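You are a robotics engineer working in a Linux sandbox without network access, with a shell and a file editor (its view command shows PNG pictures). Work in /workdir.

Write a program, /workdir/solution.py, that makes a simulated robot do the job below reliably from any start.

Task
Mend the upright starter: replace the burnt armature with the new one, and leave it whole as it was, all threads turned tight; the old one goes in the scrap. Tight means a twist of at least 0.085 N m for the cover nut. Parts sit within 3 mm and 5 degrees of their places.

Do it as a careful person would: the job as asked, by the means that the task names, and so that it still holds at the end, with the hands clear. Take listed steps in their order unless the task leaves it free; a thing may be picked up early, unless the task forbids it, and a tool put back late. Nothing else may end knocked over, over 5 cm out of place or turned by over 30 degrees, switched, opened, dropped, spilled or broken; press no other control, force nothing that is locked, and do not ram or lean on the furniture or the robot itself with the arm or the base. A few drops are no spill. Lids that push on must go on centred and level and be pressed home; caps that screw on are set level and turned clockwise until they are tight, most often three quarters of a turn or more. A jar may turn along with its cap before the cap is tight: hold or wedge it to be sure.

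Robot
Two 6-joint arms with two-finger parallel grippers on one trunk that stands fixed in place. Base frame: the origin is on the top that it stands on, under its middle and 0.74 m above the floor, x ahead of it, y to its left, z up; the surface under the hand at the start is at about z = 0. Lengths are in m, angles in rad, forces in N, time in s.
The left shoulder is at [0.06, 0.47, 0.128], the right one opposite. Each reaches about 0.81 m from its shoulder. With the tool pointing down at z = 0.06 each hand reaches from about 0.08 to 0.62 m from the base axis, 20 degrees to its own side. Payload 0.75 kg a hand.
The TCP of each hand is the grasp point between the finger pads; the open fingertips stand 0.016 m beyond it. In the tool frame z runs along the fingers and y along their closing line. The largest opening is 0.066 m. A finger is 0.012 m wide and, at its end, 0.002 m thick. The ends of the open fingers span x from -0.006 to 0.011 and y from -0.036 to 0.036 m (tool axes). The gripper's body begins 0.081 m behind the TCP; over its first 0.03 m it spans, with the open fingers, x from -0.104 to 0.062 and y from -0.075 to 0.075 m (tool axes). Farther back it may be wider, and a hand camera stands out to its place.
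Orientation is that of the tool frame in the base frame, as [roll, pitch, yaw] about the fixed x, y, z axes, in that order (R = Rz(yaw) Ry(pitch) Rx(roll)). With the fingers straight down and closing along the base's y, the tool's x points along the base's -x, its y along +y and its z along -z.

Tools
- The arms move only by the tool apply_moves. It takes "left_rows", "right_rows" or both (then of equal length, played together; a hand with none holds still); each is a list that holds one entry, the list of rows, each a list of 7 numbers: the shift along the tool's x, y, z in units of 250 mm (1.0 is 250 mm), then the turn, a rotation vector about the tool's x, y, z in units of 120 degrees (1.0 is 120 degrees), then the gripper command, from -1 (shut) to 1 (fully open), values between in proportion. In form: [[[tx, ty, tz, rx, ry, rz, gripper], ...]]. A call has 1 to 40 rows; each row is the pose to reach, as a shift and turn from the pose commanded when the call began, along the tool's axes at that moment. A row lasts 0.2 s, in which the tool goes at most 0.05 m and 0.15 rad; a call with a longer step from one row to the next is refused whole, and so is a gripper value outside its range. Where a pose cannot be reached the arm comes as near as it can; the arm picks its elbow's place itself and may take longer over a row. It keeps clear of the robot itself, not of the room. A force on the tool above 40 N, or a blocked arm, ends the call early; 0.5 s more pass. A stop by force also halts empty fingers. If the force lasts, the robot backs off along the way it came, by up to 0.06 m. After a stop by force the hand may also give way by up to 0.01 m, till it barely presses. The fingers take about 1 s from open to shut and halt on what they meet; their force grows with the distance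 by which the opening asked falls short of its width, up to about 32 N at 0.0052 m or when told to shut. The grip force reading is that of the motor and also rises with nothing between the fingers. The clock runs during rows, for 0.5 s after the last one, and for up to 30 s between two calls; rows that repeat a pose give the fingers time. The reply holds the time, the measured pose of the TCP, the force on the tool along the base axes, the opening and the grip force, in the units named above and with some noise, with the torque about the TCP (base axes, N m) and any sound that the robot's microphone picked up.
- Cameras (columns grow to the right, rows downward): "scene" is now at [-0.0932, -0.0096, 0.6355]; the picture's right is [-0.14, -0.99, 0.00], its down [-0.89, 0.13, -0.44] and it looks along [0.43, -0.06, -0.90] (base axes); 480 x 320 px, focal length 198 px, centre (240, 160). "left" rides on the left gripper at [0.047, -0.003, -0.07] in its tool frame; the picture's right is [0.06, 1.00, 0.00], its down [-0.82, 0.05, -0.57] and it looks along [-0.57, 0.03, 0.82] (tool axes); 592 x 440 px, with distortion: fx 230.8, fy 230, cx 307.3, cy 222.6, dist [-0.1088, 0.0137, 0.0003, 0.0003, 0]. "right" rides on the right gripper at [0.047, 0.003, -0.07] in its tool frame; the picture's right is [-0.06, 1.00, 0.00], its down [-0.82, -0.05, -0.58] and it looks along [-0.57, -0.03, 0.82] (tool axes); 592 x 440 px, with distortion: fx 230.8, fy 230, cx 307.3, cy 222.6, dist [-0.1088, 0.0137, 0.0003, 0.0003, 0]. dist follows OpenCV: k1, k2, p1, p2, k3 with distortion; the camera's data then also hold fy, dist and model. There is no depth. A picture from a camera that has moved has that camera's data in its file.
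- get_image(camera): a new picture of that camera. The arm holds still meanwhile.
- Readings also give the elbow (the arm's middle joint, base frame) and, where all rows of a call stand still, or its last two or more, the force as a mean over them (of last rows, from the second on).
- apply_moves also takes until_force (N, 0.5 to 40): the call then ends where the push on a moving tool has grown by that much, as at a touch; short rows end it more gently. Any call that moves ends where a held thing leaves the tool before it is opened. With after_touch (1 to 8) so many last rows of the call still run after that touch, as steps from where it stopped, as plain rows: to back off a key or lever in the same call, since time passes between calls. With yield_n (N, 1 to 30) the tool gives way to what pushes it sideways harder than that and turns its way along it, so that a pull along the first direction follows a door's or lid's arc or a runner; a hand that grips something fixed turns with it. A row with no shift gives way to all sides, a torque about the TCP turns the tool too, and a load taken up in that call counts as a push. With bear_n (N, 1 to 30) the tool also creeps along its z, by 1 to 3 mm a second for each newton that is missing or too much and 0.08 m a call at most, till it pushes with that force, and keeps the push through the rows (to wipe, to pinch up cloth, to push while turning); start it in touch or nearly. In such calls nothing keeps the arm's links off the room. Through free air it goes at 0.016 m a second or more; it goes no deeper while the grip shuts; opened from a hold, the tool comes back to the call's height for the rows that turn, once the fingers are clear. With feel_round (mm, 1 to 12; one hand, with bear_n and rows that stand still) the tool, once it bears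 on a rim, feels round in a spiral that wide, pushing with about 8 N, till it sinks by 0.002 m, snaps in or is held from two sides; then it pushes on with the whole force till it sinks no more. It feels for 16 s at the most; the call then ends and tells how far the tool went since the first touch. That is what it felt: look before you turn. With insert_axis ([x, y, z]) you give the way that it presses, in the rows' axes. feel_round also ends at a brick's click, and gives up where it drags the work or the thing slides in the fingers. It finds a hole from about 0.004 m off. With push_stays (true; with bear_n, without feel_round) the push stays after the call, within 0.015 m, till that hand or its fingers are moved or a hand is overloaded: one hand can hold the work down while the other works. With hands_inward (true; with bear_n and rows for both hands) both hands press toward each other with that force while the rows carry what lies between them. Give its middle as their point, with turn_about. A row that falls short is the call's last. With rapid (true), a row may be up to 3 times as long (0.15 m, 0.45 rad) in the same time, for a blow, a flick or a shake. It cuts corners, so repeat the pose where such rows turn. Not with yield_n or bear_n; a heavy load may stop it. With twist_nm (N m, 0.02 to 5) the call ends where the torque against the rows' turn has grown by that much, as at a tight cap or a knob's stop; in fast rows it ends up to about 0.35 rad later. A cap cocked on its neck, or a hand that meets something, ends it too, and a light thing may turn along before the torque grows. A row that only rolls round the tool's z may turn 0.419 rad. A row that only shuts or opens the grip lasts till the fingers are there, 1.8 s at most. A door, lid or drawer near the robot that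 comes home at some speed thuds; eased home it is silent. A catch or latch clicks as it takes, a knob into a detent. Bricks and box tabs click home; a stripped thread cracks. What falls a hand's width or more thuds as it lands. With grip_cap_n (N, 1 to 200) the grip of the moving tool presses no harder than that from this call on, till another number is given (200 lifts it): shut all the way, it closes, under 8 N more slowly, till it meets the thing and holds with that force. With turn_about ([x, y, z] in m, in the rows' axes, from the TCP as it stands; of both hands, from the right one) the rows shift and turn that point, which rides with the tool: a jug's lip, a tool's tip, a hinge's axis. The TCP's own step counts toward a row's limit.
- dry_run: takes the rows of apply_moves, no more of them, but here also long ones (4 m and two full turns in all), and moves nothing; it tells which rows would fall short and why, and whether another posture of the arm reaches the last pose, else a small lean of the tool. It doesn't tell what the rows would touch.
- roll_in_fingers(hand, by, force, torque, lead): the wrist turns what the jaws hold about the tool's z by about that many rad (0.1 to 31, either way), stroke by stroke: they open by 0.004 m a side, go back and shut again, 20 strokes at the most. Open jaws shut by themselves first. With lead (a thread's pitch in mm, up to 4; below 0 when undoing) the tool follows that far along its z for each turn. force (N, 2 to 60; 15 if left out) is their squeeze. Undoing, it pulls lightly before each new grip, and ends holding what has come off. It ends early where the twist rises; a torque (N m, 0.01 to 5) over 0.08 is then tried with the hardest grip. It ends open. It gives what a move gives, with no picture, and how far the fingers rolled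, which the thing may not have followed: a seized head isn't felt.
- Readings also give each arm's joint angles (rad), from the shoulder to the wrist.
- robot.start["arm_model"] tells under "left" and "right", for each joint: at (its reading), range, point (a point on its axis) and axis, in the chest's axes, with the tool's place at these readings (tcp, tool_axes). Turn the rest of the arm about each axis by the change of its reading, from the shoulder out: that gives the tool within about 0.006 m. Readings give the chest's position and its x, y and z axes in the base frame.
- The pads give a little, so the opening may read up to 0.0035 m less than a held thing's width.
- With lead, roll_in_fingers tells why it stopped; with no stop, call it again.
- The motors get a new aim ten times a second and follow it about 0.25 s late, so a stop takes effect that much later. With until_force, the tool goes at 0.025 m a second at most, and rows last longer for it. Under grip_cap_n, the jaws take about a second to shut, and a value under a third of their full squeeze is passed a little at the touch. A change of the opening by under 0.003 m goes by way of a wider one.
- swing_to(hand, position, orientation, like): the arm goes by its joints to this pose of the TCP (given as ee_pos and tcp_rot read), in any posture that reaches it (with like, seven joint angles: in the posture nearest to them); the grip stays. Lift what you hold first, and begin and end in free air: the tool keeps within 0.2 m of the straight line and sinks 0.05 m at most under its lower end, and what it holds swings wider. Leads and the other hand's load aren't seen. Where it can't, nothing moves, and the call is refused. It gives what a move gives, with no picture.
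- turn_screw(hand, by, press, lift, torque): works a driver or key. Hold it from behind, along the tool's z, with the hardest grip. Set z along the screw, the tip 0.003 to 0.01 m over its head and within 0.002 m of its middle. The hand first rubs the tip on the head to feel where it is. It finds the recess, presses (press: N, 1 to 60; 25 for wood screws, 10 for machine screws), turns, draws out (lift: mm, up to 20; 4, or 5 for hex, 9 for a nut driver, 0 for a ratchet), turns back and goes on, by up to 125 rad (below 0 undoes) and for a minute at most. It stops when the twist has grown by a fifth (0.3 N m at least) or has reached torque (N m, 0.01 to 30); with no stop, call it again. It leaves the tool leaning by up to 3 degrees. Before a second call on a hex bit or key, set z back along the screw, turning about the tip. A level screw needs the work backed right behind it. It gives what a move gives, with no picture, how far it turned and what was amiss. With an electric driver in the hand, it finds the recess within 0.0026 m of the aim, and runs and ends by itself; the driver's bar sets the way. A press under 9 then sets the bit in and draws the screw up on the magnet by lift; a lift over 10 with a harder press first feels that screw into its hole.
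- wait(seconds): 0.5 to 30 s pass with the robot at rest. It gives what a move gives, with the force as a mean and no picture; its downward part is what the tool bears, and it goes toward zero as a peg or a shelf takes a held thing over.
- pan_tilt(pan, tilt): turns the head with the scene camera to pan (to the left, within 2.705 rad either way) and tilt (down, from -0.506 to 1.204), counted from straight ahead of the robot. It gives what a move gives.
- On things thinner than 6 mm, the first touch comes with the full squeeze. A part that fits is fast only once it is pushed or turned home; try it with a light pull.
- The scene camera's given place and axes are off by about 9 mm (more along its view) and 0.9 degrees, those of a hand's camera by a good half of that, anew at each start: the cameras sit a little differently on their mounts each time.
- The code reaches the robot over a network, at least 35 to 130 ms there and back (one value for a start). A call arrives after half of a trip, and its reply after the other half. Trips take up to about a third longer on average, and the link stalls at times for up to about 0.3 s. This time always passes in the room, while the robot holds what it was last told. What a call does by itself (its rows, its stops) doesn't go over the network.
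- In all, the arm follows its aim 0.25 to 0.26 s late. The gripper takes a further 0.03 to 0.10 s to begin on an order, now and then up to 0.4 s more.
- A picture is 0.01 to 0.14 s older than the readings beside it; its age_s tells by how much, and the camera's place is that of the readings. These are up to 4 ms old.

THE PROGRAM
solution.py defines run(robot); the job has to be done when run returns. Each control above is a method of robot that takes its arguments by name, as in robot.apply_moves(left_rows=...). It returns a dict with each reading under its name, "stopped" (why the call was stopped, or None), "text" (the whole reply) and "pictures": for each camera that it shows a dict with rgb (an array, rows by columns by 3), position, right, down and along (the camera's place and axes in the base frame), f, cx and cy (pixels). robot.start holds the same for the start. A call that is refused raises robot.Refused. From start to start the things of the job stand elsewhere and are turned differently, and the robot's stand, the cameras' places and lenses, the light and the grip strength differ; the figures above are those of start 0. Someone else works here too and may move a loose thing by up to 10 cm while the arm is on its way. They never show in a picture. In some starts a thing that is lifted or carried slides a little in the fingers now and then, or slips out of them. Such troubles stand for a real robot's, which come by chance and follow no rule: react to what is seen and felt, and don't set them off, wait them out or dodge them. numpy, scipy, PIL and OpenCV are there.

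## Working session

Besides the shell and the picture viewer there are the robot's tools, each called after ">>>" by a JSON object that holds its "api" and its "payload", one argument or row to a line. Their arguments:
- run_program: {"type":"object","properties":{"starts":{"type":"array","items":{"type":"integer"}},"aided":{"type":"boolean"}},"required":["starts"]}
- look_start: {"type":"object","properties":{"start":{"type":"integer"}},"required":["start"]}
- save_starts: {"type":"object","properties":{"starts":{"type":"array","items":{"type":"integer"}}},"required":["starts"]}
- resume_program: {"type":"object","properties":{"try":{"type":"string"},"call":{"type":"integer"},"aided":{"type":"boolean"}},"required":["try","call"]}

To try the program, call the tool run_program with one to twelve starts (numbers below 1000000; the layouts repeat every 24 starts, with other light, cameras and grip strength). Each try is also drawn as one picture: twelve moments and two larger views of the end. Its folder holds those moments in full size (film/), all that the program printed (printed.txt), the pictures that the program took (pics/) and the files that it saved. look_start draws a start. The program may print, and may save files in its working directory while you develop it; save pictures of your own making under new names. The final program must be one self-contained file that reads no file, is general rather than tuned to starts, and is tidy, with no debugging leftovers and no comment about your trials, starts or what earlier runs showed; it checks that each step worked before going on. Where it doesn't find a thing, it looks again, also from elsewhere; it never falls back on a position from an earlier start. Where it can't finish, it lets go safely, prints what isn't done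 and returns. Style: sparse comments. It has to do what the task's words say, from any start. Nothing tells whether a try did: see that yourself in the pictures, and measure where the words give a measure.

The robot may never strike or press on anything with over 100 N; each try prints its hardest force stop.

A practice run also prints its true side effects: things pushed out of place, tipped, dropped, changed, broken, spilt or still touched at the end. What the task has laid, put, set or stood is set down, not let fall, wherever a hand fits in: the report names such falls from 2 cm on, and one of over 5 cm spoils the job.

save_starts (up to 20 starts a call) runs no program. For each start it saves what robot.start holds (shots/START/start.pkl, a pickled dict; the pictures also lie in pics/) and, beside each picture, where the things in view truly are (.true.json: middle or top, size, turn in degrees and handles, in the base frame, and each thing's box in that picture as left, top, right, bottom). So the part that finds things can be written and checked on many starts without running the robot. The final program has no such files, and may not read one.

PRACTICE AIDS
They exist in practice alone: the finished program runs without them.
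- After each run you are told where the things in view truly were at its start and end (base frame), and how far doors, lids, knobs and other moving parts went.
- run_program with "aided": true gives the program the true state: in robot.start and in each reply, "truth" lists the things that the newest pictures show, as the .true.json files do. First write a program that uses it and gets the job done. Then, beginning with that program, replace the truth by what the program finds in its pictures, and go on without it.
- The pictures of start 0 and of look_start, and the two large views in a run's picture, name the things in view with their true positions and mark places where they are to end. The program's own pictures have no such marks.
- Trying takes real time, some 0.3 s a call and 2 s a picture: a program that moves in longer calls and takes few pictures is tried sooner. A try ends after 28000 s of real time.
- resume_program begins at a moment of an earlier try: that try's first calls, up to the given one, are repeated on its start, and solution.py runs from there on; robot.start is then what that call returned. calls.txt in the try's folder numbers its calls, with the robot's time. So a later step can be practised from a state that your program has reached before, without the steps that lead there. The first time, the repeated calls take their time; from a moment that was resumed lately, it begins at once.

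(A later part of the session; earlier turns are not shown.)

```bash
cd /workdir/src; grep -n "MARK install 5" -A330 ../runs/023_start99/out.txt | grep -v " lower " | cut -c1-130 | head -230
```

```text
100:323 MARK install 5 t 669.0
101-326 spot new armature 0.72 m 1 [3.52 4.36 -1.72] [-0.07 0.02 -0.12] 0.79 -0.00
102-328 spot new armature 0.77 m 0 [-0.18 0.54 0.03] [0.02 -0. 0.08] 0.80 -0.00
103-333 round new armature r z 29.0 err [-0.1 -0.5 0.9] [-0.1 -0.1 -0.] F [-0.4, -2.0, -2.1] Tz -0.02 op 0.0287
104-334 pinched r z 29.0 F [0.3, 1.3, 0.1] Tz 0.05 op 0.0218
105-337 lifted r z 16.4 err [-1.4 -0.6 0.9] [0.2 0.1 -0.] F [-0.5, -5.7, -5.4] Tz 0.0 op 0.0207
106-338 held new armature 0.61 m 1 [-1.44 0.4 -0.24] [-0.09 -1.72 0.19]
107-340 held new armature 0.59 m 2 [-6.62 0.48 4.17] [-0.18 -4.48 0.24]
108-342 held new armature 0.64 m 0 [-0.13 0.25 -0.08] [-0.11 -0.14 0.11]
109-342 learn 0.66 m 3 [-0.43 -1.29 -1.24] [0.22 0.01 -0.03]
110-344 held new armature 0.64 m 0 [0.24 -0.24 -0.02] [0.12 0.22 -0.11]
111-344 learn 0.64 m 0 [0.12 0.03 -0.14] [0.02 -0.02 -0.]
112-352 aimed r z 115.7 err [-0.5 -0.4 -1.3] [-0. 0.2 -0.] F [2.5, 5.1, -1.3] Tz -0.04 op 0.0207
133-373 held new armature 0.66 m 0 [2.51 0.7 -1.4] [-0.3 1.57 0.31]
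134-373 short 5.8 r z 33.8 F [4.3, 6.0, 7.1] Tz 0.07 op 0.0207
135-375 held new armature 0.65 m 0 [0.93 -0.58 -0.54] [0.26 0.47 -0.28]
136-375 learn 0.65 m 1 [-0.26 0.19 0.01] [0.02 0.03 -0.1]
137-383 aimed r z 37.3 err [0.2 0.8 -0.4] [-0.1 -0.2 0.1] F [2.9, 5.8, -2.8] Tz 0.08 op 0.0207
141-387 held new armature 0.67 m 2 [5.84 -0.13 -2.73] [0.05 3.99 0.01]
142-387 short 5.7 r z 33.7 F [4.3, 7.7, 10.0] Tz 0.03 op 0.0209
143-389 held new armature 0.65 m 1 [3.63 1.01 -1.57] [-0.38 2.26 0.5]
144-389 learn 0.44 m 58 [-2.61 0.62 0.9] [-0.1 -0.14 0.21]
145-397 aimed r z 37.8 err [1.8 -1.6 0.1] [0. 0.3 -0.] F [5.5, 6.0, -2.5] Tz -0.06 op 0.0207
148-400 held new armature 0.66 m 2 [4.89 -1.83 -2.26] [0.62 3.31 -1.14]
149-400 short 7.4 r z 35.4 F [4.0, 2.0, 10.6] Tz 0.13 op 0.0209
150-402 held new armature 0.66 m 1 [3.56 -0.05 -1.57] [0.02 2.38 0.]
151-402 learn 0.11 m 4 [-0.93 -0.13 -0.21] [0.02 0.02 -0.07]
152-402 learn 0.15 m 39 [-2.6 0.46 -0.43] [0.02 -0.09 0.01]
153-402 learn 0.48 m 8 [-7.8 0.98 0.42] [-0.18 -5.69 2.03]
154-410 aimed r z 42.4 err [4.7 -3.2 3.] [0.1 -0.3 -0.7] F [4.5, -8.5, -1.7] Tz 0.11 op 0.0211
156-412 held new armature 0.65 m 7 [3.15 -4.81 -0.63] [1.45 1.63 -2.84]
157-412 short 13.0 r z 41.0 F [3.6, -5.5, 8.1] Tz -0.08 op 0.0211
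158-414 held new armature 0.64 m 8 [-0.82 -5.66 0.65] [1.75 -0.62 -3.12]
159-414 learn 0.23 m 8 [-0.78 0.37 0.81] [0.07 -0.19 -0.05]
160-414 learn 0.37 m 68 [-3.66 0.43 -1.03] [-0.04 0.15 -0.12]
161-414 learn 0.37 m 7 [-4.35 0.53 -0.08] [-0.08 -2.42 0.91]
162-422 aimed r z 46.4 err [-2.2 1.3 1.4] [-0.2 -0.4 0.1] F [3.2, -1.4, -2.7] Tz -0.21 op 0.0218
165-425 held new armature 0.66 m 13 [3.7 -6.61 -3.16] [1.85 3.03 -4.03]
166-425 short 15.8 r z 43.8 F [3.8, -0.1, 7.9] Tz 0.0 op 0.0218
167-427 held new armature 0.67 m 6 [-3.04 -4.59 2.11] [1.43 -2.11 -2.48]
168-427 learn 0.43 m 3 [-0.25 -0.05 -0.] [0.1 -0.1 0.1]
169-435 aimed r z 48.7 err [-1.7 2.2 0.8] [0.3 -0. 0.2] F [2.5, 2.6, -1.7] Tz -0.08 op 0.0218
172-438 held new armature 0.70 m 13 [0.47 -6.75 0.04] [2.15 0.59 -3.78]
173-438 short 17.4 r z 45.4 F [2.5, 0.4, 8.1] Tz -0.1 op 0.0218
174-439 TROUBLE the new armature has slipped
175-442 STOPPED stopped in row 7 (right hand): the held thing left the tool; the commanded pose is now the measured one
176-443 TROUBLE the right arm was stopped in row 7 (right hand): the held thing left the tool
177-449 learn 0.61 m 20 [0.04 1.02 0.72] [-0.19 -0.83 0.73]
178-449 spot new armature 0.71 m 0 [-0.43 0.69 -0.42] [0.26 0.35 -0.] 0.91 1.00
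179-449 spot new armature 0.72 m 2 [-0.08 -0.98 -5.22] [-1.65 -0.5 -0.] 0.85 1.00
180-449 spot new armature 0.70 m 6 [-0.11 -1.08 -9.52] [-2.89 -1.26 -0.] 0.82 1.00
181-449 spot new armature 0.67 m 14 [-0.52 -0.42 -14.77] [-3.44 -1.64 -0.02] 0.81 1.00
182-449 spot new armature 0.57 m 18 [3.99 5.05 -16.24] [-2.41 -5.48 0.03] 0.80 0.99
183-451 spot new armature 0.64 m 1 [1.89 1.08 -1.98] [0.07 0.14 -0.54] 0.84 1.00
184-451 spot new armature 0.64 m 0 [-0.3 4.11 -2.1] [1.52 1.23 -0.01] 0.86 1.00
185-454 spot new armature 0.58 m 3 [-0.64 -2.81 2.69] [0.27 0.16 -0.52] 0.93 1.00
186-454 spot new armature 0.63 m 1 [-3.82 0.86 4.59] [2.3 1.86 -0.01] 0.72 1.00
187-456 spot new armature 0.61 m 2 [-0.24 1.07 0.02] [0.46 0.16 -0.37] 0.89 1.00
188-456 spot new armature 0.45 m 9 [3.19 -11.51 12.47] [-5.92 -1.32 -0.] 0.98 0.99
189-459 round new armature l z 137.1 err [-0.3 -0.4 -0.2] [-0.3 -0.1 0.] F [-2.6, 2.7, -1.7] Tz -0.02 op 0.0291
190-460 pinched l z 137.3 F [-1.4, 2.2, 0.1] Tz 0.08 op 0.0209
191-461 lifted l z 130.8 err [-0.3 -0. 5.7] [-0.3 -0.3 0.2] F [1.2, -1.2, -2.6] Tz -0.01 op 0.0209
192-462 held new armature 0.65 m 1 [-3.27 0.4 0.41] [-0.13 -1.31 -0.04]
193-464 held new armature 0.59 m 0 [1.34 -0.52 -0.2] [0.19 0.56 0.21]
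194-464 learn 0.74 m 4 [-0.23 0.58 0.17] [-0.22 -0.05 0.25]
195-466 held new armature 0.68 m 0 [-1.51 -0.29 0.24] [0.12 -0.62 0.12]
196-466 learn 0.80 m 3 [0.29 -0.21 -0.12] [-0.08 -0.04 0.16]
197-474 aimed l z 116.9 err [0.5 -0.2 -0.1] [-0.1 -0.1 0.] F [3.1, -4.2, -1.7] Tz 0.01 op 0.0209
220-497 held new armature 0.78 m 2 [-6. 1.14 -2.99] [-0.48 -3.97 -0.6]
221-497 short 1.6 l z 29.6 F [-0.4, 3.9, 6.8] Tz -0.08 op 0.0207
222-501 learn 0.77 m 9 [-0.65 0.31 -0.03] [-0.29 -0.04 0.25]
223-501 seated new armature 0.60 m 1 [0.03 0.47 1.29] [-0.23 0.03 0.]
224-501 MARK install 1 t 976.5
225-503 spot brush plate 0.62 m 0 [0.78 0.36 -0.04] [-0.05 -0.07 0.24] 0.81 1.00
226-503 spot brush plate 0.62 m 0 [0.79 0.35 -0.04] [-0.23 -0.27 0.23] 0.81 1.00
227-505 round brush plate l z 23.3 err [0.1 0.1 -0.1] [0.1 0. 0.4] F [0.2, 2.0, -1.3] Tz 0.05 op 0.0558
228-506 pinched l z 23.4 F [-0.1, -3.8, 0.5] Tz 0.04 op 0.0415
229-507 lifted l z 37.6 err [-0.6 0.5 0.3] [-0.1 -0. -0.2] F [0.1, -4.3, -1.1] Tz 0.03 op 0.0415
230-508 held brush plate 0.60 m 0 [0.11 0.17 -0.76] [-0.39 0.61 -0.06]
231-510 held brush plate 0.62 m 0 [-0.01 -0.01 0.13] [-0.12 -0.22 0.]
232-510 learn 0.65 m 7 [-0.3 0.42 -0.07] [-0.27 -0.09 0.18]
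233-512 held brush plate 0.61 m 0 [-0. 0.04 0.1] [-0.02 -0.15 -0.02]
234-512 learn 0.67 m 4 [-0.37 0.25 0.01] [-0.16 -0.02 0.1]
235-520 aimed l z 159.7 err [-0.4 0.1 -0.3] [0. 0. -0.] F [-0.3, -0.5, -2.0] Tz 0.01 op 0.0415
249-534 held brush plate 0.65 m 0 [0.01 0. -0.55] [0.01 1.02 0.01]
250-534 short 0.7 l z 114.7 F [3.8, -4.0, 13.0] Tz -0.01 op 0.0415
251-538 learn 0.68 m 2 [0.04 0.45 -0.02] [-0. -0.11 0.08]
252-538 seated brush plate 0.67 m 1 [-0.47 -0.33 -0.18] [-0.78 -0.64 0.]
253-538 MARK install 2 t 1040.0
254-540 spot end cover 0.69 m 0 [0.6 0.32 -0.06] [0. -0.05 0.18] 0.75 1.00
255-543 round end cover l z 21.3 err [-0.2 -0. 0.4] [0. -0.1 -0.2] F [-3.7, 2.6, -1.5] Tz 0.06 op 0.066
256-544 pinched l z 22.1 F [1.4, -1.4, 0.2] Tz 0.03 op 0.0512
257-545 STOPPED stopped in row 10 (left hand): the held thing left the tool; the commanded pose is now the measured one
258-546 TROUBLE the left arm was stopped in row 10 (left hand): the held thing left the tool
259-552 search end cover 0.70 m 1 [5. -1.91 0.13] [-0.15 -0.29 -69.51]
260-554 spot end cover 0.67 m 0 [-0.91 0.95 1.03] [0.15 0.04 0.27] 0.82 1.00
261-554 spot end cover 0.67 m 0 [-0.91 1.03 1.07] [0.32 0.03 0.31] 0.82 1.00
262-557 spot end cover 0.69 m 0 [-0.82 0.95 0.26] [-0.06 -0.02 0.09] 0.73 1.00
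263-558 round end cover l z 20.5 err [0.2 0.1 -0.5] [0.2 0. 0.] F [-0.4, -0.1, -1.1] Tz -0.02 op 0.066
264-559 pinched l z 20.6 F [0.0, -0.7, -0.3] Tz -0.04 op 0.0512
265-560 lifted l z 33.9 err [-1.1 0.5 -2.5] [0.2 0.2 -0.1] F [-2.5, 2.4, -1.7] Tz 0.03 op 0.0512
266-561 held end cover 0.68 m 0 [0.82 0.21 -0.39] [0.03 0.34 0.01]
267-563 held end cover 0.71 m 0 [0.11 0.11 -0.05] [-0.24 0.17 -0.03]
268-563 learn 0.63 m 8 [-0.4 0.74 0.27] [-0.23 0.05 0.2]
269-565 held end cover 0.67 m 0 [0.01 0.11 -0.01] [-0.2 0.04 0.01]
270-565 learn 0.54 m 6 [-0.06 -0.19 0.23] [-0.1 0.06 0.23]
271-573 aimed l z 139.2 err [-0.2 0.3 -0.8] [0.1 0. -0.] F [2.0, -3.6, -0.7] Tz 0.0 op 0.0512
276-578 held end cover 0.66 m 0 [0.02 -0.07 0.12] [0.18 0.11 -0.]
277-578 short 6.3 l z 123.3 F [3.7, -2.7, -2.0] Tz -0.08 op 0.0512
278-580 held end cover 0.67 m 0 [-0.07 -0.06 -0.02] [0.11 -0.16 0.03]
279-580 learn 0.53 m 2 [-0.19 0.06 0.25] [-0.09 0.04 0.03]
280-588 aimed l z 127.0 err [-0.3 1. -0.3] [0.1 0.4 0.] F [-2.2, 3.6, -1.5] Tz -0.02 op 0.0512
285-593 held end cover 0.65 m 0 [-0.08 0.01 -0.01] [0.09 0.23 -0.11]
286-593 short -0.1 l z 116.9 F [1.3, -1.4, 12.7] Tz -0.01 op 0.0512
287-597 learn 0.61 m 2 [-0.11 0.22 -0.09] [0.09 0.02 -0.04]
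288-597 seated end cover 0.70 m 0 [0.25 -0.28 -0.06] [-0.62 -0.4 0.24]
289-597 MARK run_down 3 t 1148.4
290-600 spot cover nut 0.44 m 0 [1.93 -0.18 -0.34] [0.02 -0.05 0.01] 0.93 1.00
291-600 spot cover nut 0.69 m 3 [2.03 0.19 0.51] [-11.65 -13.34 -0.14] 0.90 0.95
292-600 spot cover nut 0.45 m 0 [3.23 -3.3 -0.12] [0.01 -0.02 0.] 0.91 1.00
293-600 spot cover nut 0.56 m 0 [-1.3 1.3 -0.1] [0.08 -0.08 -1.71] 1.00 -0.14
294-600 spot cover nut 0.50 m 0 [-0.01 0.05 0.07] [0.01 -0.02 0.] 1.00 -1.00
295-600 TROUBLE no hand can move the cover nut
296-605 spot cover nut 0.79 m 0 [1.55 -2.27 0.27] [0.02 0.01 -0.] 0.68 1.00
297-605 spot cover nut 0.66 m 1 [3.21 -2.58 -1.14] [0.06 -0.02 2.95] 0.86 0.95
298-605 spot cover nut 0.88 m 2 [1.25 -2.63 -4.33] [4.36 9.29 -0.19] 0.88 0.99
299-605 spot cover nut 0.81 m 0 [0.06 -0.14 -0.45] [0.03 0. 0.] 0.89 1.00
300-605 spot cover nut 0.41 m 0 [0.21 0.13 -0.02] [-0.11 -0.08 1.74] 0.89 -0.15
301-605 spot cover nut 0.52 m 1 [0.24 -0.53 -1.88] [0.01 -0.03 0.] 0.86 -1.00
302-607 spot cover nut 0.67 m 0 [0.06 1.29 -0.66] [0.1 0.07 -0.29] 0.96 0.99
303-607 spot cover nut 0.86 m 1 [-1.07 3.2 1.4] [7.3 4.03 0.01] 0.98 1.00
304-607 spot cover nut 0.87 m 0 [-0.03 0.03 0.33] [0.01 0.02 -0.] 1.00 1.00
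305-607 spot cover nut 0.45 m 0 [0.14 -0.12 -1.07] [-0.01 -0.01 0.07] 0.59 -0.14
306-607 spot cover nut 0.56 m 1 [0. 0.03 -1.9] [0. 0. 0.] 0.93 -1.00
307-610 spot cover nut 0.76 m 0 [-0.52 1.06 -0.01] [-0.07 0.15 0.03] 0.95 1.00
308-611 round cover nut l z 17.1 err [-0. -0.5 -0.3] [-0.2 0.2 -0.] F [0.7, -1.8, -1.4] Tz -0.11 op 0.0206
309-612 pinched l z 17.1 F [1.2, -2.4, -0.1] Tz -0.04 op 0.0116
310-613 lifted l z 35.3 err [-0.6 -1.3 2.8] [-0.3 0.2 -0.2] F [-0.2, -1.3, -0.9] Tz 0.05 op 0.0116
311-614 held cover nut 0.69 m 1 [1.11 0.11 -1.24] [0.1 0.13 0.14]
312-616 held cover nut 0.64 m 1 [0.92 0.1 -1.84] [0.15 -0.8 0.22]
315-623 spot cover nut 0.67 m 2 [-0.63 0.28 -2.55] [-0.09 -0.1 -0.01] 1.00 1.00
316-623 spot cover nut 0.72 m 1 [-0.5 0.13 -4.76] [-0.81 -0.37 -0.] 0.99 1.00
317-623 spot cover nut 0.72 m 1 [0.08 -0.02 -1.56] [-0.08 -0.04 -0.02] 0.99 1.00
318-623 spot cover nut 0.47 m 0 [-0.01 -0.06 0.2] [-0. 0.02 0.31] 0.82 -0.14
319-623 spot cover nut 0.50 m 3 [-0.05 -0.02 -3.31] [0. -0. 0.] 0.98 -1.00
320-626 spot cover nut 0.80 m 0 [0.15 -0.87 -0.81] [0. 0.05 -0.01] 0.85 1.00
321-628 round cover nut r z 20.8 err [0.1 -0. 0.8] [0. 0.2 0.] F [1.3, 3.2, -0.9] Tz 0.0 op 0.0219
322-629 pinched r z 20.8 F [1.2, 2.1, -0.9] Tz 0.0 op 0.01
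323-630 lifted r z 40.4 err [0. -0. 4.9] [0.3 -0. 0.2] F [-3.5, -13.1, -3.2] Tz -0.1 op 0.01
324-631 held cover nut 0.58 m 1 [-0.96 0.2 0.64] [0. -1.46 -0.15]
325-633 held cover nut 0.53 m 1 [-0.43 -0.06 1.4] [-0.11 -0.86 0.06]
326-633 held cover nut 0.55 m 0 [-0.78 -0.07 2.06] [-0.06 -0.74 0.07]
327-633 learn 0.67 m 5 [-0.19 -0.2 -0.65] [0.24 -0.16 0.02]
328-635 held cover nut 0.64 m 0 [0. 0.02 0.71] [-0.09 1.63 -0.]
329-635 learn 0.67 m 1 [-0.25 -0.12 0.11] [0.04 -0.04 -0.03]
330-643 aimed r z 161.0 err [1. 0.7 1.] [0.5 -0.3 -0.] F [3.2, 3.2, 0.9] Tz -0.05 op 0.01
334-647 held cover nut 0.79 m 0 [-0.64 0.04 0.86] [-0.01 -0.53 -0.03]
335-647 short 3.3 r z 153.3 F [4.2, 4.7, 4.0] Tz 0.03 op 0.01
336-649 held cover nut 0.58 m 0 [0.04 -0.12 -0.43] [-0.06 -1.02 0.14]
337-649 learn 0.68 m 2 [0.18 -0.13 -0.44] [0.13 -0.03 -0.02]
338-657 aimed r z 158.4 err [-0.8 -1.4 1.] [-0.2 0.2 0.1] F [-5.7, -7.5, -5.7] Tz 0.03 op 0.01
343-662 held cover nut 0.73 m 0 [-0.42 0.07 0.45] [0.06 -1.4 -0.08]
344-662 short -1.8 r z 148.2 F [11.7, 16.6, 5.7] Tz 0.0 op 0.01
345-666 learn 0.67 m 1 [-0.32 -0.17 0.1] [0.06 -0.04 -0.07]
346-666 seated cover nut 0.68 m 1 [-0.2 0.65 -0.5] [-0.67 0.16 0.]
347-669 learn 0.59 m 3 [0.64 0.42 -0.05] [-0.05 -0.08 0.14]
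348-678 round cover nut r z 169.0 err [0.3 1. -0.5] [0.2 -0.1 -0.1] F [1.6, 3.9, 1.3] Tz -0.07 op 0.0219
349-683 turned 273 r z 169.6 F [2.8, 3.7, 0.6] Tz 0.11 op 0.01
350-688 turned 299 r z 169.0 F [5.8, 11.4, 4.0] Tz 0.14 op 0.01
351-693 turned 299 r z 168.2 F [7.6, 13.2, 6.7] Tz 0.12 op 0.01
352-704 turned 300 r z 167.7 F [-2.9, -3.4, -0.4] Tz 0.13 op 0.01
353-710 turned 300 r z 166.7 F [3.4, 4.7, 1.4] Tz 0.08 op 0.01
354-721 turned 300 r z 164.7 F [1.8, 2.3, 0.0] Tz 0.11 op 0.01
355-742 turned 261 r z 164.9 F [-1.8, -3.1, 0.2] Tz 0.09 op 0.01
356-747 turned 84 r z 165.3 F [-2.8, -4.3, 0.7] Tz 0.1 op 0.01
357-751 learn 0.59 m 4 [-0.02 -0.13 0.19] [-0.06 -0.24 0.05]
358-751 seated cover nut 0.82 m 1 [-0.07 0.42 0.43] [1.05 0.46 -0.]
359-751 MARK run_down 4 t 1474.7
360-754 spot cover nut 0.82 m 0 [-0.71 2.12 -0.46] [0.04 0.04 0.] 0.91 1.00
361-763 round cover nut l z 16.8 err [0.5 1.2 -0.9] [0.2 -0.2 0.1] F [1.6, -6.7, -0.7] Tz -0.06 op 0.0221
362-764 pinched l z 17.1 F [2.0, -5.2, 0.6] Tz -0.02 op 0.01
363-765 lifted l z 30.4 err [-0.3 0.3 -2.8] [0.1 0.1 0.2] F [0.0, -4.9, 0.3] Tz 0.12 op 0.01
364-766 held cover nut 0.86 m 1 [-0.26 0.26 0.14] [0.2 -1.71 -0.2]
365-768 held cover nut 0.76 m 0 [-0.18 0.16 0.3] [0.12 0.03 -0.13]
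366-768 learn 0.70 m 1 [-0.18 -0.11 -0.23] [-0.01 0.01 -0.11]
367-770 held cover nut 0.72 m 0 [-0.14 -0.14 0.01] [-0.08 -0.59 0.12]
368-770 learn 0.71 m 1 [0.14 -0.04 -0.06] [-0.03 -0.01 -0.02]
369-772 aimed l z 159.3 err [-0.1 -0.2 -0.7] [0.3 0. 0.1] F [0.6, -1.8, -1.2] Tz 0.0 op 0.01
373-776 held cover nut 0.76 m 0 [0.07 0.04 -0.08] [0.01 0.01 -0.03]
374-776 short 5.3 l z 155.3 F [-0.6, 1.4, 9.6] Tz -0.01 op 0.01
375-778 held cover nut 0.74 m 0 [-0.01 -0. -0.] [0.01 -0.01 0.]
376-778 learn 0.73 m 1 [-0.05 -0.22 0.04] [-0.01 0.02 -0.01]
377-781 aimed l z 158.6 err [-0.1 0.2 -0.7] [0. 0.2 -0.2] F [3.6, -6.0, 0.2] Tz 0.01 op 0.01
381-785 held cover nut 0.84 m 0 [0.44 -0.04 -0.07] [0.1 0.44 0.02]
382-785 short -1.6 l z 148.4 F [4.7, -4.7, 12.3] Tz -0.03 op 0.01
383-789 learn 0.75 m 0 [0.01 0.12 0.06] [-0.03 -0.02 -0.03]
384-789 seated cover nut 0.75 m 1 [-0.09 0.71 0.35] [0.03 0.03 -0.]
385-792 learn 0.59 m 6 [0.82 0.99 0.53] [-0.03 0.09 -0.04]
386-793 round cover nut l z 169.7 err [-0.6 0.2 0.2] [0. 0.1 -0.] F [-3.4, 4.7, -2.5] Tz -0.01 op 0.0221
387-799 turned 299 l z 168.5 F [3.1, -4.9, 0.5] Tz 0.13 op 0.01
388-803 turned 299 l z 169.8 F [1.6, -4.0, 2.7] Tz 0.12 op 0.01
389-814 turned 300 l z 167.3 F [4.1, -5.3, 1.3] Tz 0.12 op 0.01
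390-818 turned 299 l z 166.7 F [-0.8, 0.9, 0.6] Tz 0.15 op 0.01
391-830 turned 300 l z 164.9 F [0.4, -1.6, 0.1] Tz 0.12 op 0.01
392-842 turned 299 l z 164.0 F [-3.4, 4.2, -2.2] Tz 0.1 op 0.01
393-846 turned 299 l z 164.4 F [7.4, -10.6, 2.4] Tz 0.11 op 0.01
394-850 learn 0.55 m 1 [0.05 -0.12 -0.23] [0.07 -0.07 -0.02]
395-850 seated cover nut 0.84 m 1 [-0.17 0.56 -0.56] [-0.16 -0.67 -0.]
396-850 MARK tighten 0 t 1682.0
397-853 learn 0.56 m 2 [-0.17 -0.17 -0.33] [0.01 0.07 -0.13]
398-855 round cover nut l z 165.5 err [-0. -0. 0.7] [-0.1 -0. 0.1] F [2.8, -4.5, 1.0] Tz 0.0 op 0.0219
399-863 turned 9 l z 164.6 F [-3.8, 5.4, -0.7] Tz 0.1 op 0.0104
400-864 turned 10 l z 164.4 F [5.8, -8.0, 1.7] Tz 0.12 op 0.0104
401-865 turned 10 l z 164.5 F [-1.3, 1.6, 0.3] Tz 0.13 op 0.0104
402-866 turned 10 l z 164.3 F [-5.1, 5.9, -0.9] Tz 0.11 op 0.0104
403-867 turned 10 l z 164.3 F [-3.6, 4.5, 0.9] Tz 0.11 op 0.0104
404-868 turned 10 l z 164.4 F [-2.5, 2.4, -0.4] Tz 0.15 op 0.0104
405-869 turned 10 l z 164.4 F [4.8, -9.5, 5.7] Tz 0.16 op 0.0104
406-870 turned 10 l z 164.6 F [2.4, -6.3, 1.9] Tz 0.17 op 0.0104
407-876 turned 9 l z 164.8 F [-3.0, 3.2, 0.3] Tz 0.17 op 0.0104
408-877 turned 10 l z 164.7 F [5.1, -9.3, 3.8] Tz 0.18 op 0.0104
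409-878 turned 10 l z 164.6 F [-1.3, 2.0, 1.2] Tz 0.23 op 0.0104
410-879 turned 10 l z 164.8 F [5.5, -9.2, 5.7] Tz 0.34 op 0.0105
411-880 turned 10 l z 164.7 F [3.4, -4.9, 2.0] Tz 0.29 op 0.0112
412-884 learn 0.59 m 2 [0.13 -0.4 -0.08] [0.01 0.16 -0.08]
413-884 seated cover nut 0.81 m 1 [-0.34 -0.28 -1.21] [-1.04 1.22 0.]
414-887 learn 0.60 m 8 [0.94 0.58 -0.31] [-0.07 -0.19 0.22]
415-892 round cover nut r z 164.8 err [0.4 0.1 -0.] [-0.2 -0.4 -0.] F [-3.8, -6.9, -3.0] Tz 0.01 op 0.0219
416-898 turned 10 r z 165.0 F [-1.8, -3.2, 0.2] Tz 0.14 op 0.0104
417-899 turned 10 r z 164.9 F [-2.4, -3.8, 0.3] Tz 0.12 op 0.0104
```

```bash
cd /workdir/src; sed -n 112,160p ../runs/023_start99/out.txt | cut -c1-130; echo; grep -n "MARK install 5" -A150 ../runs/023_start98/out.txt | cut -c1-130 | sed -n 1,135p; python util.py 023_start99 3 1 - 344 373 375 387 400 412
```

```text
352 aimed r z 115.7 err [-0.5 -0.4 -1.3] [-0. 0.2 -0.] F [2.5, 5.1, -1.3] Tz -0.04 op 0.0207
353 lower r z 111.4 err [0.8 0.1 0.1] [-0. -0. -0.3] F [7.7, 14.5, 0.7] Tz 0.06 op 0.0207
354 lower r z 107.1 err [-0.2 0.6 0.2] [0.1 0.2 -0.2] F [8.7, 16.6, 2.6] Tz -0.06 op 0.0207
355 lower r z 102.8 err [-0.5 0.2 0.4] [-0.1 0.3 -0.] F [8.8, 15.9, 1.5] Tz -0.09 op 0.0207
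356 lower r z 99.1 err [0.2 0.3 1.] [-0.1 0. 0.] F [8.3, 15.3, 1.4] Tz 0.03 op 0.0207
357 lower r z 92.9 err [-0.2 -0. -0.7] [-0.2 0.1 0.2] F [6.9, 13.7, -0.1] Tz 0.07 op 0.0207
358 lower r z 89.8 err [-0.3 0.3 0.6] [-0.1 0. 0.2] F [7.6, 15.8, 0.6] Tz 0.02 op 0.0207
359 lower r z 84.2 err [0.5 -0.1 -0.7] [-0.2 -0.2 0.1] F [8.3, 16.5, -0.2] Tz 0.08 op 0.0207
360 lower r z 82.6 err [0.3 -0.2 2.2] [-0.1 0. -0.2] F [4.3, 10.0, -1.7] Tz 0.03 op 0.0207
361 lower r z 75.7 err [0.2 -0.1 -0.3] [-0.1 -0. -0.1] F [8.4, 15.7, -0.2] Tz 0.09 op 0.0207
362 lower r z 72.1 err [-0.9 -0.3 0.5] [-0.1 0.3 -0.1] F [1.2, 1.5, -1.5] Tz 0.04 op 0.0207
363 lower r z 68.7 err [0. 0.2 1.6] [0. 0. 0.] F [-1.4, -2.4, -0.6] Tz 0.04 op 0.0207
364 lower r z 68.0 err [0.3 0.4 5.3] [0.1 -0. 0.] F [2.9, 5.1, -0.3] Tz -0.02 op 0.0207
365 lower r z 59.3 err [0.5 -0.5 0.9] [-0.1 -0.2 -0.1] F [-0.2, -2.0, -0.2] Tz 0.15 op 0.0207
366 lower r z 56.3 err [0.5 0.2 2.4] [0. -0.1 -0.1] F [1.1, 0.4, 1.3] Tz 0.08 op 0.0207
367 lower r z 52.0 err [0.4 0.7 2.4] [0.1 -0. -0.1] F [1.4, 0.3, 2.1] Tz 0.02 op 0.0207
368 lower r z 49.0 err [0.7 0.3 3.9] [-0.1 -0.2 0.1] F [4.3, 6.0, -0.7] Tz 0.08 op 0.0207
369 lower r z 44.0 err [0.9 0.5 3.2] [0.1 -0. -0.3] F [0.6, 1.5, 0.9] Tz -0.01 op 0.0207
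370 lower r z 38.4 err [0.2 0.4 2.] [0.1 -0. 0.1] F [1.9, 2.9, 1.6] Tz -0.08 op 0.0207
371 lower r z 34.4 err [1.3 1.1 2.5] [0.3 -0.6 0.3] F [3.0, 4.9, 1.5] Tz 0.15 op 0.0207
372 lower r z 33.5 err [2.2 1.8 6.] [0.7 -0.7 -0.1] F [4.3, 6.0, 7.1] Tz 0.07 op 0.0207
373 held new armature 0.66 m 0 [2.51 0.7 -1.4] [-0.3 1.57 0.31]
373 short 5.8 r z 33.8 F [4.3, 6.0, 7.1] Tz 0.07 op 0.0207
375 held new armature 0.65 m 0 [0.93 -0.58 -0.54] [0.26 0.47 -0.28]
375 learn 0.65 m 1 [-0.26 0.19 0.01] [0.02 0.03 -0.1]
383 aimed r z 37.3 err [0.2 0.8 -0.4] [-0.1 -0.2 0.1] F [2.9, 5.8, -2.8] Tz 0.08 op 0.0207
384 lower r z 35.8 err [0.5 1. 3.] [0.2 -0.5 0.3] F [3.6, 6.9, 4.9] Tz 0.14 op 0.0207
385 lower r z 34.2 err [1.6 2.3 5.7] [0.9 -0.7 0.3] F [2.7, 7.4, 7.1] Tz 0.1 op 0.0209
386 lower r z 34.0 err [1.7 2.4 9.9] [1.3 -1. 0.6] F [4.3, 7.7, 10.0] Tz 0.03 op 0.0209
387 held new armature 0.67 m 2 [5.84 -0.13 -2.73] [0.05 3.99 0.01]
387 short 5.7 r z 33.7 F [4.3, 7.7, 10.0] Tz 0.03 op 0.0209
389 held new armature 0.65 m 1 [3.63 1.01 -1.57] [-0.38 2.26 0.5]
389 learn 0.44 m 58 [-2.61 0.62 0.9] [-0.1 -0.14 0.21]
397 aimed r z 37.8 err [1.8 -1.6 0.1] [0. 0.3 -0.] F [5.5, 6.0, -2.5] Tz -0.06 op 0.0207
398 lower r z 36.8 err [0.6 0.9 3.3] [0.3 -0.1 0.] F [2.6, 0.3, 5.2] Tz 0.02 op 0.0207
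399 lower r z 36.1 err [1.4 1.2 7.1] [0.7 -0.6 -0.] F [4.0, 2.0, 10.6] Tz 0.13 op 0.0209
400 held new armature 0.66 m 2 [4.89 -1.83 -2.26] [0.62 3.31 -1.14]
400 short 7.4 r z 35.4 F [4.0, 2.0, 10.6] Tz 0.13 op 0.0209
402 held new armature 0.66 m 1 [3.56 -0.05 -1.57] [0.02 2.38 0.]
402 learn 0.11 m 4 [-0.93 -0.13 -0.21] [0.02 0.02 -0.07]
402 learn 0.15 m 39 [-2.6 0.46 -0.43] [0.02 -0.09 0.01]
402 learn 0.48 m 8 [-7.8 0.98 0.42] [-0.18 -5.69 2.03]
410 aimed r z 42.4 err [4.7 -3.2 3.] [0.1 -0.3 -0.7] F [4.5, -8.5, -1.7] Tz 0.11 op 0.0211
411 lower r z 42.5 err [1.4 0.8 4.] [0.5 -0.4 0.] F [3.6, -5.5, 8.1] Tz -0.08 op 0.0211
412 held new armature 0.65 m 7 [3.15 -4.81 -0.63] [1.45 1.63 -2.84]
412 short 13.0 r z 41.0 F [3.6, -5.5, 8.1] Tz -0.08 op 0.0211
414 held new armature 0.64 m 8 [-0.82 -5.66 0.65] [1.75 -0.62 -3.12]
414 learn 0.23 m 8 [-0.78 0.37 0.81] [0.07 -0.19 -0.05]
414 learn 0.37 m 68 [-3.66 0.43 -1.03] [-0.04 0.15 -0.12]

103:241 MARK install 5 t 533.5
104-245 spot new armature 0.60 m 2 [-1.64 2.18 -2.37] [0.21 -0.19 -1.78] 0.67 0.01
105-245 spot new armature 0.60 m 0 [-1.57 2.26 -2.43] [0.21 -0.41 -1.79] 0.67 0.01
106-247 spot new armature 0.61 m 0 [0.04 0.05 0.07] [0.02 -0.02 -0.01] 0.66 0.01
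107-247 spot new armature 0.61 m 0 [0.06 0.06 0.07] [0.04 -0.03 0.01] 0.66 0.01
108-249 round new armature r z 28.5 err [0. 0.2 0.1] [0.2 -0.1 -0.] F [0.6, 2.4, -0.9] Tz 0.03 op 0.0289
109-250 pinched r z 28.9 F [-0.7, -0.2, -0.2] Tz 0.03 op 0.0216
110-253 lifted r z 14.2 err [-0.6 -1. -1.1] [-0.4 -0.1 0.1] F [0.5, 3.9, -4.0] Tz 0.01 op 0.0211
111-254 held new armature 0.57 m 5 [5.15 0.75 -1.23] [-0.1 3.6 -0.51]
112-256 held new armature 0.64 m 2 [-0.99 -2.02 -0.4] [0.87 -0.57 0.72]
113-256 learn 0.79 m 1 [-0.23 0.68 0.66] [-0.11 0.07 -0.04]
114-258 held new armature 0.59 m 0 [0.11 -0.74 -0.18] [0.33 -0.02 0.28]
115-258 learn 0.83 m 1 [0.12 -0.19 -0.14] [0.01 0.05 -0.01]
116-266 aimed r z 117.9 err [0.1 0.5 0.9] [0.2 -0.1 0.1] F [4.9, 10.6, 1.5] Tz 0.01 op 0.0211
117-267 lower r z 114.1 err [0. 0.2 0.6] [0. -0. 0.1] F [7.1, 17.7, 2.0] Tz 0.02 op 0.0211
118-268 lower r z 110.0 err [-0.4 -0.3 0.9] [-0.1 0.1 0.] F [7.3, 16.4, 1.2] Tz 0.08 op 0.0211
119-269 lower r z 106.3 err [-0.1 0.2 1.6] [0.1 -0. 0.2] F [6.0, 16.1, 0.5] Tz 0.05 op 0.0211
120-270 lower r z 100.0 err [-0.7 -0.7 -0.2] [0. 0.2 -0.2] F [7.0, 16.8, -0.1] Tz 0.06 op 0.0211
121-271 lower r z 97.2 err [-0.5 0.2 1.3] [0.3 0.1 -0.1] F [0.1, 0.6, 1.5] Tz -0.02 op 0.0211
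122-272 lower r z 93.1 err [-1. 0.4 1.7] [0.2 0.2 0.1] F [1.2, 2.6, 0.7] Tz 0.0 op 0.0211
123-273 lower r z 87.4 err [-0.4 -0.1 0.4] [-0. 0.1 0.2] F [4.7, 8.7, 0.4] Tz 0.06 op 0.0211
124-274 lower r z 84.7 err [-0.2 -0. 2.1] [0.1 0. -0.] F [3.2, 6.4, 0.5] Tz 0.03 op 0.0211
125-275 lower r z 78.4 err [-0.2 0.1 0.2] [0.1 0.1 0.1] F [0.7, 3.6, 0.2] Tz 0.07 op 0.0211
126-276 lower r z 75.6 err [-0.5 0.3 1.9] [0. 0.1 0.2] F [0.3, 0.0, -0.4] Tz 0.08 op 0.0211
127-277 lower r z 70.1 err [0. -0. 0.7] [0. -0. 0.1] F [0.5, 0.8, 1.4] Tz 0.04 op 0.0211
128-278 lower r z 67.0 err [-0.4 0.1 2.] [0. 0.1 0.2] F [1.2, 1.6, 0.7] Tz 0.07 op 0.0211
129-279 lower r z 62.5 err [-0.8 0.4 2.] [0.1 0.2 0.3] F [0.6, 0.9, 0.7] Tz 0.05 op 0.0211
130-280 lower r z 57.1 err [-0.9 0.2 0.9] [0.1 0.2 0.3] F [0.9, 2.0, 0.5] Tz 0.05 op 0.0211
131-281 lower r z 53.7 err [-1.1 -0.2 2.] [0. 0.2 0.1] F [0.4, 1.1, 0.5] Tz 0.03 op 0.0211
132-282 lower r z 49.0 err [-0.6 0.4 1.7] [0.2 0.2 0.] F [0.7, 1.6, 0.0] Tz 0.07 op 0.0211
133-283 lower r z 44.5 err [-0.4 0.3 1.6] [0.1 0.2 -0.] F [1.0, 1.2, 1.0] Tz 0.02 op 0.0211
134-284 lower r z 42.1 err [0.1 1. 3.6] [0.3 0. 0.] F [1.1, 2.8, 3.1] Tz 0.0 op 0.0211
135-285 lower r z 40.6 err [1. 1.8 6.4] [0.6 -0.4 0.1] F [2.1, 4.9, 7.1] Tz 0.04 op 0.0211
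136-286 held new armature 0.57 m 1 [-5.05 0.32 -2.31] [-0.17 -3.37 -0.26]
137-286 short 13.0 r z 41.0 F [2.1, 4.9, 7.1] Tz 0.04 op 0.0211
138-288 held new armature 0.58 m 1 [-2.4 -0.33 -1.71] [0.16 -1.86 0.15]
139-288 learn 0.74 m 5 [0.35 -0.06 0.45] [-0.19 0.17 0.05]
140-296 aimed r z 46.6 err [-0.4 1. 1.5] [0.2 -0.2 0.2] F [-0.2, -0.1, -5.2] Tz 0.06 op 0.0211
141-297 lower r z 45.4 err [1.1 0.6 2.9] [0.3 -0.4 0.1] F [2.3, 7.3, 8.2] Tz 0.1 op 0.0208
142-298 lower r z 44.7 err [2. 1.5 6.3] [0.6 -0.8 0.2] F [3.0, 9.2, 10.9] Tz 0.09 op 0.0208
143-299 held new armature 0.57 m 2 [-5.54 -0.66 -3.4] [0.3 -3.95 0.56]
144-299 short 17.4 r z 45.4 F [3.0, 9.2, 10.9] Tz 0.09 op 0.0208
145-301 held new armature 0.57 m 1 [-2.53 -0.96 -1.64] [0.38 -1.83 0.46]
146-301 learn 0.71 m 5 [0.18 -0.05 0.14] [-0.19 0.05 0.11]
147-309 aimed r z 49.7 err [-2.3 0.9 0.4] [-0. 0.2 0.2] F [-2.6, -0.5, -6.3] Tz 0.21 op 0.0213
148-310 lower r z 49.0 err [0.8 0.5 3.5] [0.2 -0.3 0.1] F [-1.2, 4.0, 5.8] Tz 0.02 op 0.0213
149-311 lower r z 47.9 err [2.2 1.5 6.4] [0.6 -0.9 0.2] F [0.1, 2.7, 9.0] Tz 0.13 op 0.0213
150-312 lower r z 47.4 err [2.8 2.5 10.1] [1. -1.2 0.3] F [-3.5, -1.4, 7.7] Tz -0.02 op 0.0213
151-313 held new armature 0.60 m 1 [-2.46 -0.56 -0.64] [0.24 -2.03 0.32]
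152-313 short 18.7 r z 46.7 F [-3.5, -1.4, 7.7] Tz -0.02 op 0.0213
153-315 held new armature 0.50 m 3 [5.56 -0.79 1.12] [0.62 3.1 0.3]
154-315 learn 0.71 m 9 [0.48 0.26 0.17] [-0.2 -0.06 0.25]
155-323 aimed r z 52.8 err [1.9 -0.3 2.1] [0.1 -0.4 0.] F [4.6, 15.6, 4.5] Tz 0.07 op 0.0213
156-324 lower r z 52.6 err [0. 0.3 4.1] [0.1 -0.2 -0.] F [-0.3, 6.7, 10.1] Tz 0.05 op 0.0213
157-325 held new armature 0.51 m 1 [-0.03 -0.3 0.15] [0.13 0.82 0.17]
158-325 short 24.4 r z 52.4 F [-0.3, 6.7, 10.1] Tz 0.05 op 0.0213
159-327 held new armature 0.54 m 2 [-1.18 0.59 1.53] [-0.41 0.42 -0.34]
160-327 learn 0.65 m 18 [0.83 0.4 0.06] [0.2 -0.09 0.4]
161-335 aimed r z 57.0 err [-0.3 -0.4 0.6] [-0. -0.2 -0.1] F [-1.8, 2.1, -4.6] Tz 0.11 op 0.0211
162-336 lower r z 51.0 err [-0.3 -0.2 -2.] [-0.1 0.2 -0.1] F [-0.8, 2.9, 1.2] Tz 0.03 op 0.0211
163-337 lower r z 48.9 err [-0.2 -0.3 -0.] [-0. 0.1 -0.2] F [2.1, 7.2, -1.7] Tz 0.03 op 0.0211
164-338 lower r z 44.7 err [-0.7 -0.3 -0.1] [0. 0. -0.1] F [-2.2, -0.8, 2.8] Tz -0.1 op 0.0211
165-339 lower r z 43.8 err [-0.9 0.3 2.9] [0.1 -0.1 0.1] F [-2.6, -1.1, 5.4] Tz -0.24 op 0.0208
166-340 held new armature 0.44 m 4 [-5.1 -0. -5.89] [0.03 -4.35 -0.29]
167-340 short 18.6 r z 46.6 F [-2.6, -1.1, 5.4] Tz -0.24 op 0.0208
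168-342 held new armature 0.57 m 3 [2.32 2.05 3.71] [-0.7 1.64 -1.11]
169-342 learn 0.69 m 6 [0.58 0.16 0.] [0.05 -0.07 0.26]
170-350 aimed r z 51.9 err [0. 0.1 1.3] [0.3 -0. -0.3] F [0.4, 7.2, -1.5] Tz -0.15 op 0.0211
171-351 lower r z 50.0 err [0.8 0.9 2.4] [0.3 -0.5 0.5] F [-0.6, 5.3, 5.1] Tz 0.03 op 0.0211
172-352 lower r z 49.4 err [1.2 1.2 6.1] [0.4 -0.7 0.6] F [-0.3, 3.5, 7.3] Tz 0.04 op 0.0211
173-353 held new armature 0.58 m 2 [-0.98 -0.27 2.1] [0.1 -0.38 0.13]
174-353 short 19.1 r z 47.1 F [-0.3, 3.5, 7.3] Tz 0.04 op 0.0211
175-355 held new armature 0.50 m 2 [0.61 -1.05 -2.34] [0.46 0.1 0.6]
176-355 learn 0.73 m 5 [0.11 -0.18 0.1] [-0.18 0.04 0.03]
177-357 aimed r z 51.1 err [0.3 0.1 -0.] [0. 0.2 -0.1] F [-2.2, -0.9, -6.2] Tz 0.13 op 0.0213
178-358 lower r z 48.6 err [0.8 1.1 1.9] [0.1 -0.2 0.3] F [-1.9, 1.7, 3.9] Tz -0.03 op 0.0211
179-359 lower r z 47.6 err [2. 2.5 5.2] [0.5 -1. 0.6] F [1.1, 7.9, 8.7] Tz -0.06 op 0.0211
180-360 lower r z 47.3 err [2.7 2.8 9.4] [0.9 -1.1 0.8] F [-2.7, 0.2, 5.7] Tz -0.01 op 0.0211
181-361 held new armature 0.57 m 2 [3.54 -0.54 -0.96] [0.3 0.77 0.31]
182-361 short 22.0 r z 50.0 F [-2.7, 0.2, 5.7] Tz -0.01 op 0.0211
183-363 held new armature 0.55 m 2 [-1.2 -0.14 0.73] [0.12 1.12 0.11]
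184-363 learn 0.57 m 2 [0.34 -0.06 -0.04] [0.01 -0.02 0.15]
185-371 aimed r z 54.0 err [0.4 0.5 0.] [0.1 -0.1 0.1] F [-2.1, 1.6, -6.7] Tz 0.05 op 0.0213
186-372 lower r z 53.1 err [1.4 0.9 3.3] [0.1 -0.4 -0.] F [-3.7, 1.5, 3.8] Tz -0.14 op 0.0213
187-373 lower r z 51.7 err [1.8 2.3 6.1] [0.5 -0.6 0.2] F [-0.5, 4.4, 7.3] Tz -0.04 op 0.0213
188-374 lower r z 49.1 err [0.6 3.7 7.7] [0.7 -0.8 0.5] F [-1.5, 3.0, 6.1] Tz -0.07 op 0.0208
189-375 lower r z 47.0 err [0.3 4.1 9.8] [0.9 -0.9 0.6] F [-4.7, 0.9, 8.4] Tz -0.28 op 0.0208
190-376 held new armature 0.56 m 4 [-0.45 2.11 2.57] [-1.03 -0.11 -1.11]
191-376 short 16.6 r z 44.6 F [-4.7, 0.9, 8.4] Tz -0.28 op 0.0208
192-378 held new armature 0.51 m 0 [-2.38 0.34 -1.08] [-0.18 -1.03 -0.24]
193-378 learn 0.64 m 16 [0.7 0.85 0.04] [0.21 -0.07 0.14]
194-386 aimed r z 49.7 err [-5.1 2.6 1.] [0.1 0. 0.6] F [-4.6, 14.1, -2.3] Tz -0.26 op 0.0208
195-387 lower r z 49.4 err [0.1 0.4 3.8] [0.1 -0.2 0.1] F [-7.5, 5.5, 7.7] Tz -0.24 op 0.0208
196-388 held new armature 0.50 m 0 [-2.14 0.56 -0.75] [-0.18 -1.38 -0.26]
197-388 short 21.0 r z 49.0 F [-7.5, 5.5, 7.7] Tz -0.24 op 0.0208
198-390 held new armature 0.54 m 1 [2.66 -0.98 0.65] [0.37 1.06 0.5]
199-390 learn 0.65 m 5 [0.24 0.19 -0.03] [0.15 -0.05 0.]
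200-398 aimed r z 53.3 err [4.9 -3. 0.3] [-0. -0.2 -0.9] F [-1.2, 6.1, -1.4] Tz -0.12 op 0.0213
201-399 lower r z 49.3 err [0.9 0.7 0.1] [0.3 -0.3 0.1] F [-2.4, 4.7, 2.3] Tz -0.04 op 0.0213
202-400 lower r z 48.3 err [1.3 1.1 3.1] [0.5 -0.5 0.2] F [0.7, 6.4, 6.8] Tz -0.06 op 0.0213
203-401 lower r z 47.9 err [1.6 1.7 6.9] [0.8 -0.7 0.2] F [0.5, 5.5, 8.6] Tz 0.1 op 0.0213
204-402 held new armature 0.57 m 2 [0.19 -1.35 0.18] [0.69 -0.59 0.87]
205-402 short 19.9 r z 47.9 F [0.5, 5.5, 8.6] Tz 0.1 op 0.0213
206-402 TROUBLE the new armature doesn't go home
207-406 held new armature 0.56 m 2 [-5.32 -0.38 -1.92] [0.15 -2.7 -0.16]
208-408 held new armature 0.72 m 3 [0.62 1.13 3.57] [-0.57 1.47 -0.58]
209-410 lower r z 28.7 err [1.5 -6.4 1.7] [-0.1 0.3 -0.8] F [-8.1, -1.7, 1.0] Tz -0.13 op 0.0208
210-411 lower r z 27.1 err [2.1 -6.2 3.2] [-0.1 0. -0.7] F [-0.4, -1.2, 4.6] Tz -0.04 op 0.0208
211-412 lower r z 24.7 err [2.3 -6.7 3.2] [-0.2 0.2 -0.7] F [-0.2, -1.6, 4.5] Tz 0.15 op 0.0211
212-413 lower r z 22.3 err [3. -6.7 3.6] [-0.2 0.1 -0.8] F [-0.4, -1.8, 3.4] Tz 0.12 op 0.0211
213-414 lower r z 20.0 err [3.3 -7.3 3.9] [-0.1 0.1 -1.] F [-1.0, -3.3, 5.8] Tz -0.02 op 0.0211
214-415 lower r z 17.9 err [4.2 -7.5 5.3] [-0.3 -0.3 -0.6] F [3.2, -0.7, 6.7] Tz -0.03 op 0.0211
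215-419 spot new armature 0.58 m 1 [-0.86 2.6 -1.31] [-0.21 -0.3 -1.72] 0.52 0.01
216-419 spot new armature 0.58 m 0 [-0.71 2.53 -1.36] [-0.2 -0.59 -1.77] 0.52 0.01
217-421 spot new armature 0.62 m 0 [-0.61 -0.72 -0.18] [-0.09 -0.13 0.4] 0.58 0.01
218-421 spot new armature 0.62 m 0 [-0.47 -0.8 -0.16] [0.04 -0.37 0.37] 0.58 0.01
219-429 round new armature r z 30.3 err [-0.3 0.2 0.1] [-0.3 -0. -0.] F [-0.5, 0.8, -0.2] Tz -0.01 op 0.0289
220-430 pinched r z 30.4 F [-2.9, -0.1, -0.6] Tz -0.07 op 0.0213
221-433 lifted r z 16.1 err [0.4 -0.7 -0.4] [-0.1 0. 0.] F [4.8, 2.5, -4.3] Tz 0.09 op 0.0208
222-434 held new armature 0.65 m 3 [-7.95 -1.28 -4.21] [0.59 -4.78 0.35]
223-438 held new armature 0.53 m 1 [1.23 -0.4 -1.84] [0.25 0.1 0.24]
224-438 held new armature 0.50 m 1 [1.66 0.01 -2.15] [0.12 0.21 0.07]
225-438 learn 0.95 m 0 [0.12 0.46 0.06] [-0.05 0.01 -0.03]
226-440 held new armature 0.53 m 0 [0.06 -0.08 -0.07] [0.03 -0. 0.04]
227-440 held new armature 0.53 m 0 [0.07 -0.08 -0.08] [0.03 -0. 0.04]
228-440 learn 0.88 m 2 [0.19 -0.42 -0.2] [-0.05 -0.02 0.01]
229-448 aimed r z 116.6 err [1.7 -1.4 -0.4] [-0.3 -0.2 -0.1] F [-2.7, -4.1, -5.4] Tz 0.06 op 0.0208
230-449 lower r z 115.3 err [0.4 0.9 3.1] [0.4 -0.1 0.] F [1.3, 4.5, -0.2] Tz -0.06 op 0.0208
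231-450 lower r z 109.3 err [-0.9 1.6 1.6] [0.2 -0.2 0.1] F [4.8, 6.7, 0.7] Tz 0.03 op 0.0208
232-451 lower r z 105.0 err [8.4 -3.4 1.6] [0.5 0. -0.9] F [3.9, 7.4, 0.4] Tz -0.08 op 0.0208
233-452 lower r z 99.3 err [-1. 2.4 0.3] [0.4 -0.2 -0.1] F [2.1, 1.5, 1.3] Tz 0.02 op 0.0208
234-453 lower r z 93.9 err [6.5 -3.6 -0.7] [0.1 0.3 -0.9] F [-5.4, -5.9, -3.7] Tz -0.1 op 0.0208
235-454 lower r z 92.2 err [-0.7 1.7 2.1] [0.3 -0.1 0.2] F [3.4, 3.8, -1.6] Tz -0.01 op 0.0208
236-455 lower r z 88.5 err [8. -2.8 2.7] [0.5 -0.1 -0.9] F [-0.8, -0.6, 0.7] Tz 0.1 op 0.0208
237-456 lower r z 82.4 err [-1.4 1.6 1.1] [0.3 -0.1 0.1] F [2.7, 1.8, 1.0] Tz 0.0 op 0.0208
```

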